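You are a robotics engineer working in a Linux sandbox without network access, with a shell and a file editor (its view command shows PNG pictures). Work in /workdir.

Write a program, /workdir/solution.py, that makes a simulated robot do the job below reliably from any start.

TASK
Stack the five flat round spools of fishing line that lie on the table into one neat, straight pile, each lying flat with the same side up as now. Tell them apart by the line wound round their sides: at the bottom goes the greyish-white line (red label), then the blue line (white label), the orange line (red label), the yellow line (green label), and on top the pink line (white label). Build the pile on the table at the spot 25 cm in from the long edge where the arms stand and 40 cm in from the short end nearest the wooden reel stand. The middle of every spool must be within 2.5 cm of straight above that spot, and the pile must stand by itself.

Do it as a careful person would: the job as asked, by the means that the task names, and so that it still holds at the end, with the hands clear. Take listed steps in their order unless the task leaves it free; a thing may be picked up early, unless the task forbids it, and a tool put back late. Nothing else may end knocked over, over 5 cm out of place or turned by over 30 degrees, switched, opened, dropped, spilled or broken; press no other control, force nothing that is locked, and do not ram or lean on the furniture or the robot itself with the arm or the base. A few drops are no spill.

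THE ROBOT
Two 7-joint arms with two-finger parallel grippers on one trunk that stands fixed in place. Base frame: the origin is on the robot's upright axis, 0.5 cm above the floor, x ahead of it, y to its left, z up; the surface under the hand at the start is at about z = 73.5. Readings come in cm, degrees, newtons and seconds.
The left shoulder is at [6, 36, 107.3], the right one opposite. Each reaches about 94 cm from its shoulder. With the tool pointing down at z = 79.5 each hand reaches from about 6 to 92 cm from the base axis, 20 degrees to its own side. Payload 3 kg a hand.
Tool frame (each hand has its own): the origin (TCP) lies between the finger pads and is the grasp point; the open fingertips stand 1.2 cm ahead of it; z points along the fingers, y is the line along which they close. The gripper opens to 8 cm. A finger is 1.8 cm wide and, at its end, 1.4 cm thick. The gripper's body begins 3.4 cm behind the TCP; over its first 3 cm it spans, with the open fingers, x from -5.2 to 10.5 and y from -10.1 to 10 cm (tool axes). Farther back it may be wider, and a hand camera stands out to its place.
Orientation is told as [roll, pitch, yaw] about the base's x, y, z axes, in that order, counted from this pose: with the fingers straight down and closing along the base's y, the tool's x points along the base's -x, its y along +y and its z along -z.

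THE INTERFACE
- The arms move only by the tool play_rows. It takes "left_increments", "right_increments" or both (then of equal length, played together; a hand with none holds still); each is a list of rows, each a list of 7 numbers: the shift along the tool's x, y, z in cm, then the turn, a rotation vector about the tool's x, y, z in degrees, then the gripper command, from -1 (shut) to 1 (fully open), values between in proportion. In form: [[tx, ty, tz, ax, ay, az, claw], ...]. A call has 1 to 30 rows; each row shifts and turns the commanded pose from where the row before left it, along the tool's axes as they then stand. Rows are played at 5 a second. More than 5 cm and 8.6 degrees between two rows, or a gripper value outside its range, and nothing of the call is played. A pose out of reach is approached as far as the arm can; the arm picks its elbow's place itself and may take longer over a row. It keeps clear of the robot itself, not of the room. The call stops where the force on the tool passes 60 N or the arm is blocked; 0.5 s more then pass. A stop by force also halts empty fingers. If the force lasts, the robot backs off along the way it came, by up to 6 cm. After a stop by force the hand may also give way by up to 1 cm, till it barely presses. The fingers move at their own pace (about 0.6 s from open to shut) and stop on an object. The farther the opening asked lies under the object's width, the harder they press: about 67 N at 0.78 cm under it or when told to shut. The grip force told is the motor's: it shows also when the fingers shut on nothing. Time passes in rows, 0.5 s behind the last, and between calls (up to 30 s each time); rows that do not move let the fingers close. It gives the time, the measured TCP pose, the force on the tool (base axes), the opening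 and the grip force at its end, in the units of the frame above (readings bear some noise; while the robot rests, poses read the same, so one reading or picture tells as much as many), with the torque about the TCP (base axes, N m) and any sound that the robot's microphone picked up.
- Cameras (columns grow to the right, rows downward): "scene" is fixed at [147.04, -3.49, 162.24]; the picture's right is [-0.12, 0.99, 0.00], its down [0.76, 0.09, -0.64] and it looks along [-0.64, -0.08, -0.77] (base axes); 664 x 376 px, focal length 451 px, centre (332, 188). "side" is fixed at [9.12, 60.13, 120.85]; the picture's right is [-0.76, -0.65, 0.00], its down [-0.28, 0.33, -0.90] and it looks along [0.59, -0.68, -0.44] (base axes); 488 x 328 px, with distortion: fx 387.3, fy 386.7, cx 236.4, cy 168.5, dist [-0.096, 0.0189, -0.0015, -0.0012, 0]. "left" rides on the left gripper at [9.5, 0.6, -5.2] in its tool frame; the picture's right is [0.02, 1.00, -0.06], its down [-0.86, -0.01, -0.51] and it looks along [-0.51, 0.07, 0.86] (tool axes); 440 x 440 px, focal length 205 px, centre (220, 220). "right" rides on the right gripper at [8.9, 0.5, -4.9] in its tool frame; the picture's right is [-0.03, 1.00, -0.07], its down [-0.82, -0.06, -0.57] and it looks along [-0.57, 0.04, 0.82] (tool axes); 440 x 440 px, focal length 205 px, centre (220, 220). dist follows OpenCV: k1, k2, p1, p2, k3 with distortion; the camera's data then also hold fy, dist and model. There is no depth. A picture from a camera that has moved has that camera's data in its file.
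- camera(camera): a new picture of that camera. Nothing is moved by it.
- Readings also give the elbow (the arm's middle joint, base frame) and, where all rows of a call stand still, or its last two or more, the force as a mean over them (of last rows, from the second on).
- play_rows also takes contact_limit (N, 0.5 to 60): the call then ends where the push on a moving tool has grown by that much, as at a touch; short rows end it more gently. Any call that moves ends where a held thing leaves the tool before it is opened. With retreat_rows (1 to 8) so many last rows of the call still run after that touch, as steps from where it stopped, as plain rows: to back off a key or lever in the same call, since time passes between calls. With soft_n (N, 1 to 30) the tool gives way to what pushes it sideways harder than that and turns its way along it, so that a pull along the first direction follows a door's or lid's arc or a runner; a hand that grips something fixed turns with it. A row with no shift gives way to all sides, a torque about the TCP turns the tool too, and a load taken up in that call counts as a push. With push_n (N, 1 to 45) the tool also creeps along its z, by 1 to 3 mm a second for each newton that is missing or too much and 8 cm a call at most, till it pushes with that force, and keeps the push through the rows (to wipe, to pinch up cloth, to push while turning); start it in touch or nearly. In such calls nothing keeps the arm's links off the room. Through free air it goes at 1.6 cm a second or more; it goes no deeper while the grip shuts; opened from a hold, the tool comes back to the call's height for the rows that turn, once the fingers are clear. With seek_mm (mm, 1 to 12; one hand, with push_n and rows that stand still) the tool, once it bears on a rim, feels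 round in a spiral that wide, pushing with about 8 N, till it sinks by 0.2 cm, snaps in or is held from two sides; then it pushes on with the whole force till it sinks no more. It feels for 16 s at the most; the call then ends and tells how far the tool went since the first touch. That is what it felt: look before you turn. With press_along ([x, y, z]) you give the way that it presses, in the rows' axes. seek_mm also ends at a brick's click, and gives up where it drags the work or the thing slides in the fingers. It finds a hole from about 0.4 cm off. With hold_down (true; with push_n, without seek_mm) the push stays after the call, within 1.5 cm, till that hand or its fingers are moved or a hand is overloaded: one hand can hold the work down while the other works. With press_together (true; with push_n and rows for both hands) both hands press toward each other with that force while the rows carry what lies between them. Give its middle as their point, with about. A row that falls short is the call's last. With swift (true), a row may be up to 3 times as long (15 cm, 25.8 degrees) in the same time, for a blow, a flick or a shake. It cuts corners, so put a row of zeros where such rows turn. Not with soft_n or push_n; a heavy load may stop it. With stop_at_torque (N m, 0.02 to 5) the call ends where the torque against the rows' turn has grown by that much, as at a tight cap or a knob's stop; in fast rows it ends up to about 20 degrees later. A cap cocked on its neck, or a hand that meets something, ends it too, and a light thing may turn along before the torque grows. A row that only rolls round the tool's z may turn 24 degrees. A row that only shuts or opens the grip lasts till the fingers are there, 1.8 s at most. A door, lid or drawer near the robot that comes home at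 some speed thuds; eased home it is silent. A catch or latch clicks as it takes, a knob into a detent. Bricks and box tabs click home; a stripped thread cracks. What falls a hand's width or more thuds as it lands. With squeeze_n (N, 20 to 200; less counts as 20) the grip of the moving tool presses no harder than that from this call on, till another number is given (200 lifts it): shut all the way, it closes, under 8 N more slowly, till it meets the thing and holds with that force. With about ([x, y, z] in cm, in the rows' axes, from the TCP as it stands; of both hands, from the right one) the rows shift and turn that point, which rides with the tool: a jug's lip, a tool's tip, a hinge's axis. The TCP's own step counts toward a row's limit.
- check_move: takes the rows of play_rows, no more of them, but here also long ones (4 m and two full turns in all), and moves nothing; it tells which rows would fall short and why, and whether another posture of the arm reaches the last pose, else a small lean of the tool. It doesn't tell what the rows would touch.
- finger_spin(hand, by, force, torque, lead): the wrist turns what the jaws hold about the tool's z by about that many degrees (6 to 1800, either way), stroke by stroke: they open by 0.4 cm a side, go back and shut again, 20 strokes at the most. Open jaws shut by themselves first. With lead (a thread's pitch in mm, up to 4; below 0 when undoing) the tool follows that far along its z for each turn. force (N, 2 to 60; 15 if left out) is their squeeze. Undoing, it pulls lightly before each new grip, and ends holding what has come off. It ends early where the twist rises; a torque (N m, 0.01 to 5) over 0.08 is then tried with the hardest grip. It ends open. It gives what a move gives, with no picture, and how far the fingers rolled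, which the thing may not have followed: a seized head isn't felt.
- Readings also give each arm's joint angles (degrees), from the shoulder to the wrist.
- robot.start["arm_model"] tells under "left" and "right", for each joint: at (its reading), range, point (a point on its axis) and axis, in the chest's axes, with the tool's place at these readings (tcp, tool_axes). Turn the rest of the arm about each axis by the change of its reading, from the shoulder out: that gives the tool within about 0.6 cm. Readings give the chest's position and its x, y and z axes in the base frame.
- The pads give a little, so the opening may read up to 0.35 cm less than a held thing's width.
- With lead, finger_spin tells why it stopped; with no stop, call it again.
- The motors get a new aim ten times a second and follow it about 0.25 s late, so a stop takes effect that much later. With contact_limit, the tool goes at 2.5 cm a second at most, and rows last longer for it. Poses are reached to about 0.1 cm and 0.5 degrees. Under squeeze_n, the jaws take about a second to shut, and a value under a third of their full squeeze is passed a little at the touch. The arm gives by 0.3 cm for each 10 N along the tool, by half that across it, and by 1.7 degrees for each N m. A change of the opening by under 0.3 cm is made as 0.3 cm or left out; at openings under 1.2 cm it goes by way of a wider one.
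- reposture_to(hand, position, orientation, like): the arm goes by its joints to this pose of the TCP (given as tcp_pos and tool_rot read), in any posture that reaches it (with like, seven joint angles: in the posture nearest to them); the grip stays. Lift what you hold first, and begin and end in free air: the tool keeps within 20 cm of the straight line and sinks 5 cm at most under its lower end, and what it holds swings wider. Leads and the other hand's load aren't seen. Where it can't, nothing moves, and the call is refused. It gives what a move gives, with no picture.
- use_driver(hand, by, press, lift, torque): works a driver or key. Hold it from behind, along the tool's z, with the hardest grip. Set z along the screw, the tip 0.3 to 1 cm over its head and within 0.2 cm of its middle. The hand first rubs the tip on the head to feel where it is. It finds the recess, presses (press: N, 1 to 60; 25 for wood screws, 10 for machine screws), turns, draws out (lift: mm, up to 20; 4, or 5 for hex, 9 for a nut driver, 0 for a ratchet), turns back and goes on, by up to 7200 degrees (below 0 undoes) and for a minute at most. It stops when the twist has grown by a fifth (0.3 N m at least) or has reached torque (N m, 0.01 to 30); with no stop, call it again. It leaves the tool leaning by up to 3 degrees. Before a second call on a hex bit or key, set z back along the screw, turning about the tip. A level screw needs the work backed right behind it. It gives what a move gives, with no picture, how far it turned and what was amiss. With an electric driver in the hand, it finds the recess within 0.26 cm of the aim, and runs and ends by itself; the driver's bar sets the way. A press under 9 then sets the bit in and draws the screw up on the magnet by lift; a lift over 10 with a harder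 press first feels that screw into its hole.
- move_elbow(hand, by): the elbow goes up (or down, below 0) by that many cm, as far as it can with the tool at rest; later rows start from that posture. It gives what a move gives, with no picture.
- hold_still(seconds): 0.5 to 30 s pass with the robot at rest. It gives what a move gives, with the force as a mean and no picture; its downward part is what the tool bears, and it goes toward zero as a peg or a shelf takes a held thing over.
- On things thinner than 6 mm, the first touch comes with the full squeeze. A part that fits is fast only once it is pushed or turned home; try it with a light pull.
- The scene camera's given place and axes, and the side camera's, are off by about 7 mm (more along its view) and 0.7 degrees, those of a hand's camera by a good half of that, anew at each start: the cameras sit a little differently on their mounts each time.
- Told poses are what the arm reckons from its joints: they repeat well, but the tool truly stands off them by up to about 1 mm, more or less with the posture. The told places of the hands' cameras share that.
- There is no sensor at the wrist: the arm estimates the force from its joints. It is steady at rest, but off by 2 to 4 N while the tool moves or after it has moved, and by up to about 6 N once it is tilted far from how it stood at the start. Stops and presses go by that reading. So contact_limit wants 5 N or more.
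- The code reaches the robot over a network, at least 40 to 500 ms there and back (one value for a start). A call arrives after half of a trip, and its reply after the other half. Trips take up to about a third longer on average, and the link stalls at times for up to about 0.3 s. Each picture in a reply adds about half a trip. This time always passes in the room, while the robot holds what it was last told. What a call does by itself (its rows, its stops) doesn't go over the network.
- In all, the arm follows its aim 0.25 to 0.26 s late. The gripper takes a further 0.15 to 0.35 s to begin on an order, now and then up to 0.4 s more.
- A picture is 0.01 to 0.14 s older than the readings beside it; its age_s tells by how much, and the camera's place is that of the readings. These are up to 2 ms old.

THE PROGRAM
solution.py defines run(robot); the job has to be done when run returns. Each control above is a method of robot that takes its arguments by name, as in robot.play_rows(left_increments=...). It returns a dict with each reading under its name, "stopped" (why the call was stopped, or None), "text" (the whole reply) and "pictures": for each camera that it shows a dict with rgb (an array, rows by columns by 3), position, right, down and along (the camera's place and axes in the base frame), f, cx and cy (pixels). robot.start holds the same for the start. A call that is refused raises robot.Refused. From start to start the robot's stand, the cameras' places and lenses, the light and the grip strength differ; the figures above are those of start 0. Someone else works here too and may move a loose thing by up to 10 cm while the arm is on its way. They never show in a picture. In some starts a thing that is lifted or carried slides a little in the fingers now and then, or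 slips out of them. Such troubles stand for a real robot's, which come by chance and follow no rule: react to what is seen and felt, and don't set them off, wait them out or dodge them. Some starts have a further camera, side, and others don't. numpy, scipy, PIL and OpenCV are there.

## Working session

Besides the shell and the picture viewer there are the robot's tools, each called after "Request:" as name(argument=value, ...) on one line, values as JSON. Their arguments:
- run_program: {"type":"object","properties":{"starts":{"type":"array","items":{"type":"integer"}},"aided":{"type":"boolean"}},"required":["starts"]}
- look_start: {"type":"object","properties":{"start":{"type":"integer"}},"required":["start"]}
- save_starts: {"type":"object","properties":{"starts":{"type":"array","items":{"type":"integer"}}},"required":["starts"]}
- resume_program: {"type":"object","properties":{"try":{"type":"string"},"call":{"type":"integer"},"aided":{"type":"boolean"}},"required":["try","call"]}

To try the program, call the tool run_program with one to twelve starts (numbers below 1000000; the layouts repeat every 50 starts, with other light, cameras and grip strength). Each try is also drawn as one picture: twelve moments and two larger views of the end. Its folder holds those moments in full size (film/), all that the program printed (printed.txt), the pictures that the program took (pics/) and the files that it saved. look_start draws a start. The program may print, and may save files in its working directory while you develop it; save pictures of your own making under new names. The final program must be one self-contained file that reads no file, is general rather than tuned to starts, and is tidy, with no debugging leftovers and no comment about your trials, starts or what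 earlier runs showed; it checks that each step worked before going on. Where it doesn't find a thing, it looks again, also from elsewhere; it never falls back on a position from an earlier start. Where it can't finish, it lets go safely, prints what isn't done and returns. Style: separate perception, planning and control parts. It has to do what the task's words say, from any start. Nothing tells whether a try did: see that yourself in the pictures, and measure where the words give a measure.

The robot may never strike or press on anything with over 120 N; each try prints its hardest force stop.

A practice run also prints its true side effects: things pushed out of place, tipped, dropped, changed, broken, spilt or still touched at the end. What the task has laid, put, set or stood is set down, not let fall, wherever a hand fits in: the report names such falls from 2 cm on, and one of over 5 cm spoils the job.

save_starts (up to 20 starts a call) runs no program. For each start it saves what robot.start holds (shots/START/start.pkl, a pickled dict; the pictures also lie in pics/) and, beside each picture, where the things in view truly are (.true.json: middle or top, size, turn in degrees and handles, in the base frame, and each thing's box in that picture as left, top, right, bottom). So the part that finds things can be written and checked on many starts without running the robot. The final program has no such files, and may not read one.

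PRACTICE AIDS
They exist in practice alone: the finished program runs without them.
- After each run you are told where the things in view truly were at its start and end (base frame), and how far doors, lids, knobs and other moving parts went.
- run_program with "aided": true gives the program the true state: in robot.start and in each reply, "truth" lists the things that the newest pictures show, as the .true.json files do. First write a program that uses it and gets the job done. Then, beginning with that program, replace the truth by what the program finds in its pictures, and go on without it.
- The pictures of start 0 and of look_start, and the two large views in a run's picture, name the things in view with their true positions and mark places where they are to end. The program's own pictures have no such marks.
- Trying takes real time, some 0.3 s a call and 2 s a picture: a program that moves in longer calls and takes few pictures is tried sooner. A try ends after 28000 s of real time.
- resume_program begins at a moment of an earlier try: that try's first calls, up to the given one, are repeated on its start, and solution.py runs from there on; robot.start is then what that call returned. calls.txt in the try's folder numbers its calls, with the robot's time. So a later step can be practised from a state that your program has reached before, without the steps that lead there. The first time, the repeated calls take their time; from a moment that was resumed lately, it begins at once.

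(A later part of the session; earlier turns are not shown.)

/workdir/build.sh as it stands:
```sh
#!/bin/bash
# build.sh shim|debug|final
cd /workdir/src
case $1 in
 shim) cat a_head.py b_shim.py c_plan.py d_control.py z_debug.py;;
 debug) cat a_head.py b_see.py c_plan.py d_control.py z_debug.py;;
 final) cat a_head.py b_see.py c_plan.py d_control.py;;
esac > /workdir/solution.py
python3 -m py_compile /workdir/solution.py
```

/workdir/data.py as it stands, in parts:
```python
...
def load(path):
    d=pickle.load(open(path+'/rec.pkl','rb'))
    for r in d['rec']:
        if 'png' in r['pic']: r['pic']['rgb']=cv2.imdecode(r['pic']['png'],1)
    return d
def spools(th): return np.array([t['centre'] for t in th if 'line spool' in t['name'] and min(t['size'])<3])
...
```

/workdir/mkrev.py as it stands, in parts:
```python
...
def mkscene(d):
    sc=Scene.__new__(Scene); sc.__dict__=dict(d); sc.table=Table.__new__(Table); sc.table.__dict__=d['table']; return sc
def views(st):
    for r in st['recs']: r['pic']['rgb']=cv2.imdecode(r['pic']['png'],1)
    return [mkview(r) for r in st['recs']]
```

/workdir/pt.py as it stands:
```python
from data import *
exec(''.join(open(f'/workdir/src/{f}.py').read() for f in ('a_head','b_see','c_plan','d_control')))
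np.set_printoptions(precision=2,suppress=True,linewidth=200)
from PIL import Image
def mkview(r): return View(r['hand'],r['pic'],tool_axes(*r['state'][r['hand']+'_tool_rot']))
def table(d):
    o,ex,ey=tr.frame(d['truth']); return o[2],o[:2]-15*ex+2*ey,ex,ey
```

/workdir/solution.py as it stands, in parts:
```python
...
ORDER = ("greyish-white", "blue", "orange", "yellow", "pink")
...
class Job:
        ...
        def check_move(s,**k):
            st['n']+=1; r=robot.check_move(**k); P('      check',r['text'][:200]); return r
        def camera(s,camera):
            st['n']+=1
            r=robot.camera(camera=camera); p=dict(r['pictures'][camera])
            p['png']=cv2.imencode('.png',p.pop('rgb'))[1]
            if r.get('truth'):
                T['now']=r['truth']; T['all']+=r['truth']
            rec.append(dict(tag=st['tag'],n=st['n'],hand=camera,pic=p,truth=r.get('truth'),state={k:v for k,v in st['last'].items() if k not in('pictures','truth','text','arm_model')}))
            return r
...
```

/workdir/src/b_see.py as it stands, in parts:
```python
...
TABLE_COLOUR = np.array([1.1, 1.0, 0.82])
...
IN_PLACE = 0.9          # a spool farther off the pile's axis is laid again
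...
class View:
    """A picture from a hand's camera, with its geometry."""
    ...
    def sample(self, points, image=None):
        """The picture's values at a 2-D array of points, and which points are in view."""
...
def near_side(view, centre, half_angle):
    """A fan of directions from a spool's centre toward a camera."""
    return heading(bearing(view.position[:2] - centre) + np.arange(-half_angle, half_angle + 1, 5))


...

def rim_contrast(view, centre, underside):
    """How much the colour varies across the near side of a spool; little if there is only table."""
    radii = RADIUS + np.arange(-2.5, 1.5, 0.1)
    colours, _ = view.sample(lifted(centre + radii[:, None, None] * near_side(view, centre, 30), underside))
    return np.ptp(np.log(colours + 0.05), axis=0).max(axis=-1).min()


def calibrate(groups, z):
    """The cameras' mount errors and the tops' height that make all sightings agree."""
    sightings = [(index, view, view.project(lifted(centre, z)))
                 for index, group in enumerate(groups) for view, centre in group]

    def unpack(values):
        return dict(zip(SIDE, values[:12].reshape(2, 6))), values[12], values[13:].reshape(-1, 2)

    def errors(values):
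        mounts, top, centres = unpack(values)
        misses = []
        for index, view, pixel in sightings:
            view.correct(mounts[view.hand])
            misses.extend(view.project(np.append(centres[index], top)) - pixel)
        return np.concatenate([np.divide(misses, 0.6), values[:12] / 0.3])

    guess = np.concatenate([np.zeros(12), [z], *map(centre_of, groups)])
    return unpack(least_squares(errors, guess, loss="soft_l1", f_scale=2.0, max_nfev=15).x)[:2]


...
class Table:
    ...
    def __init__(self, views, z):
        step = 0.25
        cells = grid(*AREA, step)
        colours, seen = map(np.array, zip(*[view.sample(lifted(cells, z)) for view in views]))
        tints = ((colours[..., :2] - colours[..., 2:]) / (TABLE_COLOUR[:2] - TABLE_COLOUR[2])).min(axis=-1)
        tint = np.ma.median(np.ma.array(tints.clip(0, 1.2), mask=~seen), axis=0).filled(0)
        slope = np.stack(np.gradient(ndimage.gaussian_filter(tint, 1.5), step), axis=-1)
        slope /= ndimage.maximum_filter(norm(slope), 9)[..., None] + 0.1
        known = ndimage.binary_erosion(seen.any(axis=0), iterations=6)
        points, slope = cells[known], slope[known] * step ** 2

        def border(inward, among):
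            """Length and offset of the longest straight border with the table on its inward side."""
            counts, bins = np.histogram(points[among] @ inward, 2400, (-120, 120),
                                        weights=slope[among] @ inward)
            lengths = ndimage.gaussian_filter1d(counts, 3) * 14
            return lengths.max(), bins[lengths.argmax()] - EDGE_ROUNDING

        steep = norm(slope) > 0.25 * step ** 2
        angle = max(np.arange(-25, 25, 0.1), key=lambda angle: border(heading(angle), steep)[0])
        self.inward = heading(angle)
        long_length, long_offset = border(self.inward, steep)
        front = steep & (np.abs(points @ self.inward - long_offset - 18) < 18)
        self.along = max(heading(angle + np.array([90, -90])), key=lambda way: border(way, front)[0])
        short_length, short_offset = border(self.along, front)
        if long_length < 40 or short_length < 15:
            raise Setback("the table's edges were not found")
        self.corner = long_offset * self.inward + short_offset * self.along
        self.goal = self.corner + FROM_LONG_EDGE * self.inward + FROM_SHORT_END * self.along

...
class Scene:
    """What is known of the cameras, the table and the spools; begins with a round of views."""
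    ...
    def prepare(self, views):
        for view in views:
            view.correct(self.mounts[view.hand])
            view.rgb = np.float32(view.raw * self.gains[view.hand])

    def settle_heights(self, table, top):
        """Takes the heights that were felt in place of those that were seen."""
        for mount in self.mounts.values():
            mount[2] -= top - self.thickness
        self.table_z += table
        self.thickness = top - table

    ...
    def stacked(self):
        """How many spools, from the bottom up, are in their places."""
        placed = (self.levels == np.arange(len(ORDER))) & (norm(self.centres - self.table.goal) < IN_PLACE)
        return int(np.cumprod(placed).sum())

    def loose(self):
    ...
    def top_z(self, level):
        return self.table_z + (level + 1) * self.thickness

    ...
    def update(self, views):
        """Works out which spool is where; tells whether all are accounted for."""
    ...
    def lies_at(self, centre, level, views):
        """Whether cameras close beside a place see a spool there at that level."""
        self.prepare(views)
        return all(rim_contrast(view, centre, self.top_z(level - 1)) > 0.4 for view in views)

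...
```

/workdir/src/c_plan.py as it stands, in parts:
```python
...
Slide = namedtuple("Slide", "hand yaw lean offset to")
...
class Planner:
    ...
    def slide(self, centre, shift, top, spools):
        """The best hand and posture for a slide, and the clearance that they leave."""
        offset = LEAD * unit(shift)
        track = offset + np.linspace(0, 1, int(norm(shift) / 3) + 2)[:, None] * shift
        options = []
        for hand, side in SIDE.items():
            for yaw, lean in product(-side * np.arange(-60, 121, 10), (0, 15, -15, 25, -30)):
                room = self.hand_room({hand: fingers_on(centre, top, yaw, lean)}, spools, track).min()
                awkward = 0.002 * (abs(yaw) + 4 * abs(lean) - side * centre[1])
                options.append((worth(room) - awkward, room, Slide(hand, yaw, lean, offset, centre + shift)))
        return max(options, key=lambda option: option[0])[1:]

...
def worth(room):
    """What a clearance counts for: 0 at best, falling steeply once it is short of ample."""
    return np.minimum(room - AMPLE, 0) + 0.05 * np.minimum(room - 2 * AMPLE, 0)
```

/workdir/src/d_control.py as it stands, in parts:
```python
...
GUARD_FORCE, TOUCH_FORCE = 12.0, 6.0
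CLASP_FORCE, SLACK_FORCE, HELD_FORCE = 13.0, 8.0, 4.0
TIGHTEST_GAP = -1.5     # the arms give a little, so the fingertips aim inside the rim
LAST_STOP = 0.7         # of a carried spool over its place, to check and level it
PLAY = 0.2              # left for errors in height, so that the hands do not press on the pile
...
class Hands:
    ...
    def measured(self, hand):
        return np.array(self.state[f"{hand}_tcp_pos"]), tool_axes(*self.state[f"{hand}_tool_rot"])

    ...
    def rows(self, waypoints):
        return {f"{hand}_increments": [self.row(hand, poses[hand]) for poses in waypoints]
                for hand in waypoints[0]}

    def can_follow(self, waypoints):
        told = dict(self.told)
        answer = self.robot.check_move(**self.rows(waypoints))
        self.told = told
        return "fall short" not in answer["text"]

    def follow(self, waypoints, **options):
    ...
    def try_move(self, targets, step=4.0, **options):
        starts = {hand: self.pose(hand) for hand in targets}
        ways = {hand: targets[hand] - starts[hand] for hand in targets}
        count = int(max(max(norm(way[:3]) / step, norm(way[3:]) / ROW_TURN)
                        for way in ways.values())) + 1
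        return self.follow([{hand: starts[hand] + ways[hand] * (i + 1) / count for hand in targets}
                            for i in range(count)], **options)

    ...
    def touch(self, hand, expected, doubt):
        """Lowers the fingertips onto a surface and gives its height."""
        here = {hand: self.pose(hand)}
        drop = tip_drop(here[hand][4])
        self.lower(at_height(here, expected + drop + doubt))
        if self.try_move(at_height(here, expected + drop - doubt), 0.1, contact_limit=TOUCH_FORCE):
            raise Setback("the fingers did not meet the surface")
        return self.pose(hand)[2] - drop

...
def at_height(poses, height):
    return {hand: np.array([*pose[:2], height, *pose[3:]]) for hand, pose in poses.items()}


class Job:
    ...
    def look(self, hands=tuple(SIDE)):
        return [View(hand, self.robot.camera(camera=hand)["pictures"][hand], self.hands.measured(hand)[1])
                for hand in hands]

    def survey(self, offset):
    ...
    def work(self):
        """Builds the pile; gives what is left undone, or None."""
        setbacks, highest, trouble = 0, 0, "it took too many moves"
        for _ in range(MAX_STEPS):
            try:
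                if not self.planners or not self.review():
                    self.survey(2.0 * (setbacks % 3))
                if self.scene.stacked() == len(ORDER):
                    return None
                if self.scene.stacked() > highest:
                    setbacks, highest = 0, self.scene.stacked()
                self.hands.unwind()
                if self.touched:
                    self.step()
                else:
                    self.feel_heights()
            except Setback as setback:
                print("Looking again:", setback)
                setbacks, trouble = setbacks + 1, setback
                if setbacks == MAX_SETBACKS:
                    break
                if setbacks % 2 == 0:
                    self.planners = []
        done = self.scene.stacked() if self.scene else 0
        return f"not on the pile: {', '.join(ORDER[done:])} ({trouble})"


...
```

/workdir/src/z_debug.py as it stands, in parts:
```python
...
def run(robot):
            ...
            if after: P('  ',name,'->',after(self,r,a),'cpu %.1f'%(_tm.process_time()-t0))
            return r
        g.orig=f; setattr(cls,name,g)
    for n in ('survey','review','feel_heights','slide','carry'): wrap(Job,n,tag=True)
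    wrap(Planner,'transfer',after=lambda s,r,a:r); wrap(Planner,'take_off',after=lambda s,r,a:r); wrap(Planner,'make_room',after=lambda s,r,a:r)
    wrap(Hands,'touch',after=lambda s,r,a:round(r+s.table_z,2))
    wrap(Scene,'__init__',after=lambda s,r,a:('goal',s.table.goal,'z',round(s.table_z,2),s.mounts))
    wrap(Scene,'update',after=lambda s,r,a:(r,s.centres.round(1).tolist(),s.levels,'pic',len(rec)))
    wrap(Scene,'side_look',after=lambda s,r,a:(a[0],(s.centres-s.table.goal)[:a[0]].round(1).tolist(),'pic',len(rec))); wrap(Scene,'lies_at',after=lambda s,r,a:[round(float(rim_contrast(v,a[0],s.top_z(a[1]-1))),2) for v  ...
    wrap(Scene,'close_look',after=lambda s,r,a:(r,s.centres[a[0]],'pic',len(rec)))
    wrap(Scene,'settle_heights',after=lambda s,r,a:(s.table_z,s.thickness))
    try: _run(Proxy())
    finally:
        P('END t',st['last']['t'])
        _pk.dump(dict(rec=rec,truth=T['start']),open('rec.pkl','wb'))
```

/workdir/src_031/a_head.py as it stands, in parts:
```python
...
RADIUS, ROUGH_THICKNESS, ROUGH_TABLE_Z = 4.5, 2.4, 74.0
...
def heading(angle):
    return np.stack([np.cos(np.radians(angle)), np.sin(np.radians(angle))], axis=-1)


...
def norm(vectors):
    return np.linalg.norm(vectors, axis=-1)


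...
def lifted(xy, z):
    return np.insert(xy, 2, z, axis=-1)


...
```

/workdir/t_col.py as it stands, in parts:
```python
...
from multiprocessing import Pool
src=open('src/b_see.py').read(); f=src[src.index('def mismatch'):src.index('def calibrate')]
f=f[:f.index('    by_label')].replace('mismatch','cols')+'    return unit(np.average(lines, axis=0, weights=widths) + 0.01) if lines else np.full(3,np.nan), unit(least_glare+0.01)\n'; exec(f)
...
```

```bash
cd /workdir && cat > mkclose2.py <<'E'
from mkrev import *
import sys,os
def one(p):
    R=load(p)['rec']; t=open(p+'/log.txt').read()
    sc=Scene([mkview(r) for r in R[:12]])
    z,th=[float(x) for x in re.search(r'settle_heights -> \(np.float64\(([\d.]+)\), np.float64\(([\d.]+)',t).groups()]
    sc.settle_heights(z-sc.table_z,z+th-sc.table_z); out=[]
    strip=lambda r:dict(r,truth=None,pic={a:b for a,b in r['pic'].items() if a!='rgb'})
    for r in R:
        s=r['state']; tcp=np.array(s[r['hand']+'_tcp_pos'])
        if not r['truth']: continue
        S=spools(r['truth'])
        if r['tag'][:4] in('slid','feel') and tcp[2]<z+5:
            out.append(dict(kind='touch',i=int(r['tag'][-1]) if r['tag'][0]=='s' else 0,level=0,centre=S[norm(S[:,:2]-tcp[:2]).argmin(),:2],recs=[strip(r)]))
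        if r['tag'].startswith('carry') and s['left_force'][1]-s['right_force'][1]>12 and r['tag']!='carry0':
            i=int(r['tag'][-1])-1; S=S[(norm(S[:,:2]-sc.table.goal)<5)&(abs(S[:,2]-sc.top_z(i)+1.2)<.5)]
            if len(S): out.append(dict(kind='pile',i=i,level=i,centre=S[0,:2],recs=[strip(r)]))
    d=dict(sc.__dict__); d['table']=sc.table.__dict__
    return p.split('/')[-1],dict(scene=d,steps=out)
D=pickle.load(open('close.pkl','rb')); D.update(Pool(2).map(one,sorted(glob.glob(f'runs/{sys.argv[1]}_*')))); pickle.dump(D,open('close.pkl','wb'))
E
python3 mkclose2.py 035 && cat > t_rim2.py <<'E'
from mkrev import *
import collections
D=pickle.load(open('close.pkl','rb'))
def prof(view,centre,top,inner,half):
    arc=near_side(view,centre,half)
    c,_=view.sample(np.linspace(lifted(centre+(RADIUS-inner)*arc,top),lifted(centre+(RADIUS+1)*arc,top-2.4),40))
    return np.log(c+.05)
F={'ptp':lambda *a:np.ptp(prof(*a,1,30),axis=0).max(axis=-1).min(),
   'ptp2':lambda *a:np.ptp(prof(*a,2,30),axis=0).max(axis=-1).min(),
   'med':lambda *a:np.ptp(np.median(prof(*a,1,45),axis=1),axis=0).max(),
   'step':lambda *a:(lambda p:np.abs(np.median(p[5:]-p[:-5],axis=1)).max())(prof(*a,1,45)),
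   'expl':lambda *a:(lambda p:(p.mean(axis=1).var(axis=0).sum())/(p.var(axis=0).mean(axis=0).sum()+.01))(prof(*a,1,45))}
A=collections.defaultdict(list); ims=[]
for name,d in D.items():
    sc=mkscene(d['scene'])
    for st in d['steps']:
        V=views(st); sc.prepare(V)
        if st['kind']=='touch' and st['i']==4: ims.append(V[0].raw.astype(np.uint8))
        for k,f in F.items():
            A[k,st['kind']].append([f(V[0],st['centre']+o,sc.top_z(st['level'])) for o in [0,*6*heading(np.arange(0,360,45))]])
for k in sorted(A): a=np.array(A[k]); print(k,len(a),'there',np.percentile(a[:,0],[0,10,50]),'moved',np.percentile(a[:,1:],[50,80,90,100]))
Image.fromarray(np.vstack([np.hstack(ims[:3]),np.hstack(ims[3:6])])).save('tmp_touch.png')
E
python3 t_rim2.py
```

```text
('expl', 'pile') 114 there [0.43 0.57 0.75] moved [0.13 0.32 0.57 0.93]
('expl', 'steep') 152 there [0.12 0.85 0.9 ] moved [0.07 0.14 0.19 0.47]
('expl', 'touch') 30 there [0.64 0.69 0.76] moved [0.13 0.23 0.3  0.52]
('med', 'pile') 114 there [1.28 1.35 1.94] moved [0.58 1.23 1.59 3.04]
('med', 'steep') 152 there [0.63 0.77 1.33] moved [0.14 0.52 0.69 1.24]
('med', 'touch') 30 there [0.77 0.94 1.49] moved [0.31 1.06 1.35 1.93]
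('ptp', 'pile') 114 there [1.13 1.37 1.87] moved [0.16 1.   1.6  2.93]
('ptp', 'steep') 152 there [0.63 0.68 1.06] moved [0.05 0.11 0.17 1.09]
('ptp', 'touch') 30 there [0.78 0.82 1.37] moved [0.18 0.56 0.86 2.12]
('ptp2', 'pile') 114 there [1.22 1.4  1.96] moved [0.27 1.33 1.75 2.9 ]
('ptp2', 'steep') 152 there [0.63 0.7  1.14] moved [0.1  0.22 0.41 1.6 ]
('ptp2', 'touch') 30 there [0.83 0.89 1.43] moved [0.23 0.78 1.21 2.33]
('step', 'pile') 114 there [1.01 1.17 1.62] moved [0.09 0.48 1.04 3.06]
('step', 'steep') 152 there [0.34 0.53 0.89] moved [0.02 0.05 0.11 0.72]
('step', 'touch') 30 there [0.61 0.78 1.31] moved [0.07 0.26 0.4  1.3 ]
```

View /workdir/tmp_touch.png

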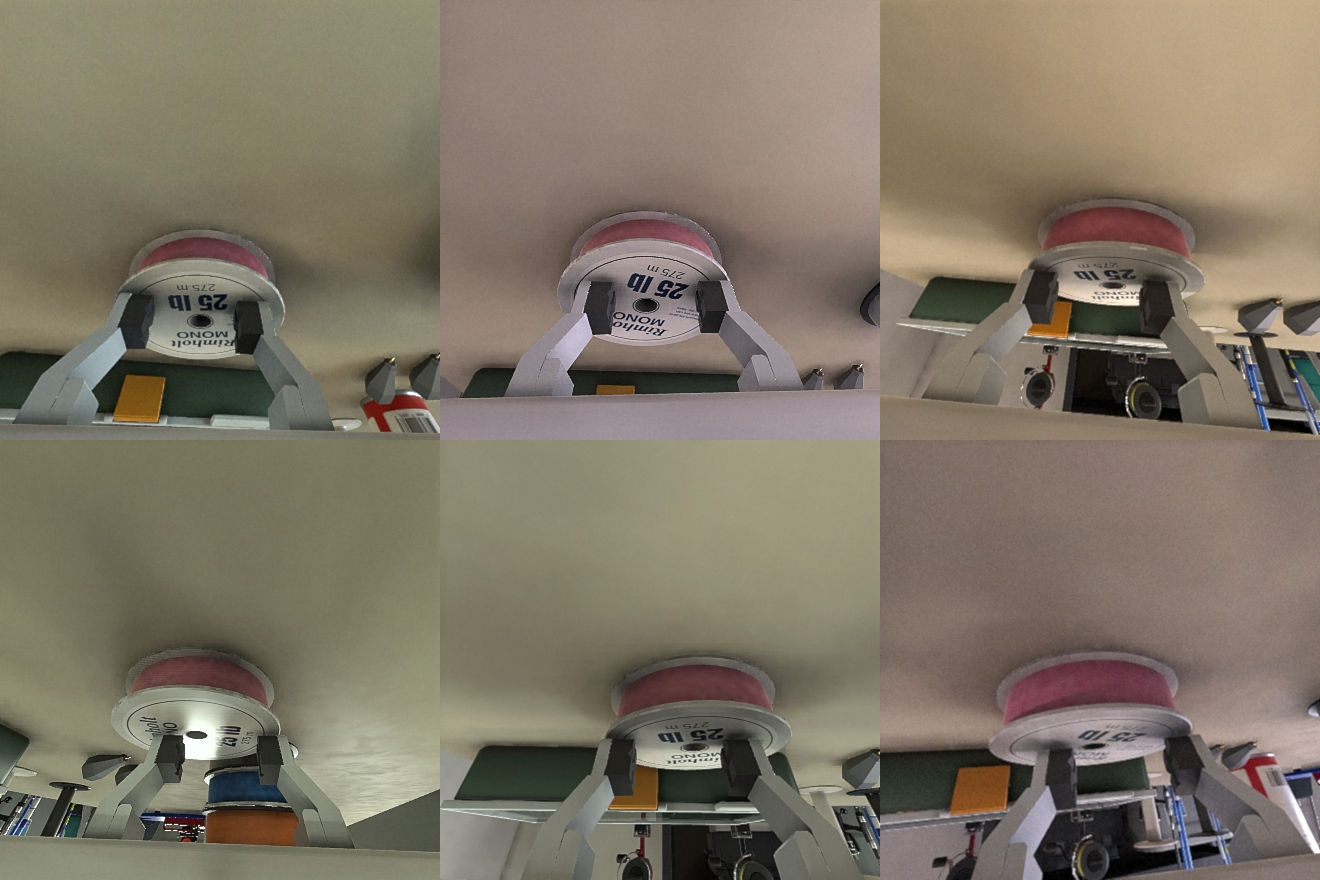

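```bash
cd /workdir && python3 - <<'E'
p='src/b_see.py'; s=open(p).read()
old=s[s.index('def rim_contrast'):s.index('def calibrate')]
new='''def rim_contrast(view, centre, z):
    """The strongest edge that runs round the near side of a spool with its top at the height z."""
    arc = near_side(view, centre, 45)
    spokes = np.linspace(lifted(centre + (RADIUS - 1) * arc, z),
                         lifted(centre + (RADIUS + 1) * arc, z - ROUGH_THICKNESS), 40)
    colours = np.log(view.sample(spokes)[0] + 0.05)
    return np.abs(np.median(colours[5:] - colours[:-5], axis=1)).max()


'''
s=s.replace(old,new)
s=s.replace("rim_contrast(view, centre, self.top_z(level - 1)) > 0.4","rim_contrast(view, centre, self.top_z(level)) > 0.25")
open(p,'w').write(s)
p='src/d_control.py'; s=open(p).read()
s=s.replace('''        if self.try_move(at_height(here, expected + drop - doubt), 0.1, contact_limit=TOUCH_FORCE):
''','''        deepest = at_height(here, expected + drop - doubt - OVERTRAVEL)
        if self.try_move(deepest, 0.1, contact_limit=TOUCH_FORCE):
''')
s=s.replace("TIGHTEST_GAP = -1.5     # the arms give a little, so the fingertips aim inside the rim\n","OVERTRAVEL = 0.6        # the arms give this much before a touch is felt\nTIGHTEST_GAP = -1.5     # likewise, clasping fingertips aim inside the rim\n")
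open(p,'w').write(s)
p='src/z_debug.py'; s=open(p).read()
s=s.replace("s.top_z(a[1]-1)","s.top_z(a[1])"); open(p,'w').write(s)
E
grep -n -E "^> (carry|slide) 4|check |SETBACK" runs/035_start155/log.txt | tail -8 | cut -c1-330; for p in runs/035_*; do grep -E "HELD" $p/log.txt | awk '{printf "%s ", $NF}' | tr -d ')' ; echo; done
```

```text
162:      check every row is in reach
190:> slide 4 Slide(hand='right', yaw=np.int64(20), lean=25, offset=array([-1.3 ,  0.75]), to=array([ 53.51, -15.35]))
207:> carry 4 Carry(pick_axis=np.int64(20), place_axis=np.int64(0), height=np.float64(11.360000000000003), to=array([69.24, -6.91]), level=4)
211:      check left hand would fall short: row 1 (row 1: the arm would meet the other arm; short by 1.1 cm and 0.0 degrees; another posture of the arm reaches the last pose)
212:  SETBACK in carry the arms cannot carry the pink spool that way
219:> slide 4 Slide(hand='right', yaw=np.int64(0), lean=0, offset=array([-0.26,  1.48]), to=array([52.9 , -8.41]))
236:> carry 4 Carry(pick_axis=np.int64(0), place_axis=np.int64(0), height=np.float64(11.360000000000003), to=array([69.24, -6.91]), level=4)
240:      check every row is in reach
0 0 0 0 2 1 0 0 0 0 1 1 4 5 5 1 0 0 0 1 4 1 0 1 0 0 0 0 2 2 1 1 0 0 0 2 0 0 0 0 
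0 0 0 0 0 5 5 2 0 0 0 0 0 0 1 1 1 0 0 0 0 0 0 2 0 0 1 0 0 0 0 1 3 1 1 1 0 0 0 0 1 3 1 1 0 0 
0 0 0 1 0 0 0 0 0 0 0 2 1 0 0 0 0 0 0 0 1 1 1 1 0 0 0 1 2 1 0 1 0 0 0 0 1 1 1 0 0 
0 0 0 0 0 1 1 2 1 0 0 0 0 2 2 1 0 0 0 0 0 2 0 0 1 0 0 0 0 1 0 1 0 0 0 0 2 2 1 1 2 2 0 
0 0 0 0 0 2 2 1 0 0 0 0 2 1 1 1 0 0 0 1 3 1 1 2 0 0 0 0 1 2 2 1 0 0 0 0 1 2 2 2 0 
0 0 0 0 1 1 1 0 0 0 0 0 0 0 0 0 1 0 0 1 1 1 3 1 1 2 0 0 0 0 0 3 2 0 1 0 0 0 0 0 0 1 1 1 0 
```

```bash
cd /workdir && python3 - <<'E'
p='src/d_control.py'; s=open(p).read()
s=s.replace('''        told = dict(self.told)
        answer = self.robot.check_move(**self.rows(waypoints))
        self.told = told
        return "fall short" not in answer["text"]
''','''        told = dict(self.told)
        rows, self.told = self.rows(waypoints), told
        return "fall short" not in self.robot.check_move(**rows)["text"]
''')
s=s.replace("            except Setback as setback:\n","            except (Setback, self.robot.Refused) as setback:\n")
open(p,'w').write(s)
E
./build.sh final && (python3 -m pyflakes solution.py || true) && awk 'length>104{print FILENAME": "FNR": "length}' solution.py; wc -l solution.py; python3 - <<'E'
import ast,re
s=open('/workdir/solution.py').read(); t=ast.parse(s)
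names=[n.name for n in ast.walk(t) if isinstance(n,(ast.FunctionDef,ast.ClassDef))]+[x.id for n in t.body if isinstance(n,ast.Assign) for x in ast.walk(n.targets[0]) if isinstance(x,ast.Name)]
print('unused',[n for n in names if len(re.findall(r'\b'+n+r'\b',s))<2])
E
timeout 500 python3 sim2.py $(seq 200 259) | awk '{n++} /NONE/{print} END{print n" cases"}'
```

```text
solution.py: 269: 107
solution.py: 374: 107
solution.py: 590: 109
solution.py: 923: 106
1066 solution.py
unused ['run']
60 cases
python3.13: No module named pyflakes
```

```bash
cd /workdir && python3 - <<'E'
def sub(p,a,b):
    s=open(p).read(); assert s.count(a)==1,(p,a); open(p,'w').write(s.replace(a,b))
sub('src/b_see.py','''        tints = ((colours[..., :2] - colours[..., 2:]) / (TABLE_COLOUR[:2] - TABLE_COLOUR[2])).min(axis=-1)
        tint = np.ma.median(np.ma.array(tints.clip(0, 1.2), mask=~seen), axis=0).filled(0)
''','''        tints = (colours[..., :2] - colours[..., 2:]) / (TABLE_COLOUR[:2] - TABLE_COLOUR[2])
        tint = np.ma.median(np.ma.array(tints.min(axis=-1).clip(0, 1.2), mask=~seen), axis=0).filled(0)
''')
sub('src/b_see.py','''        placed = (self.levels == np.arange(len(ORDER))) & (norm(self.centres - self.table.goal) < IN_PLACE)
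        return int(np.cumprod(placed).sum())
''','''        on_axis = norm(self.centres - self.table.goal) < IN_PLACE
        return int(np.cumprod(on_axis & (self.levels == np.arange(len(ORDER)))).sum())
''')
sub('src/c_plan.py','''                options.append((worth(room) - awkward, room, Slide(hand, yaw, lean, offset, centre + shift)))
''','''                slide = Slide(hand, yaw, lean, offset, centre + shift)
                options.append((worth(room) - awkward, room, slide))
''')
sub('src/d_control.py','''        return [View(hand, self.robot.camera(camera=hand)["pictures"][hand], self.hands.measured(hand)[1])
                for hand in hands]
''','''        return [View(hand, self.robot.camera(camera=hand)["pictures"][hand],
                     self.hands.measured(hand)[1]) for hand in hands]
''')
E
./build.sh final && cp solution.py solution_036.py && rm -rf src_036 && cp -r src src_036; tail -15 solution.py
```

```text
                    break
                if setbacks % 2 == 0:
                    self.planners = []
        done = self.scene.stacked() if self.scene else 0
        return f"not on the pile: {', '.join(ORDER[done:])} ({trouble})"


def run(robot):
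    job = Job(robot)
    undone = job.work()
    if undone:
        job.hands.try_move(at_height({hand: job.hands.pose(hand) for hand in SIDE}, SURVEY_HEIGHT))
        print("Not finished;", undone)
    else:
        print("All five spools are stacked on the spot.")
```

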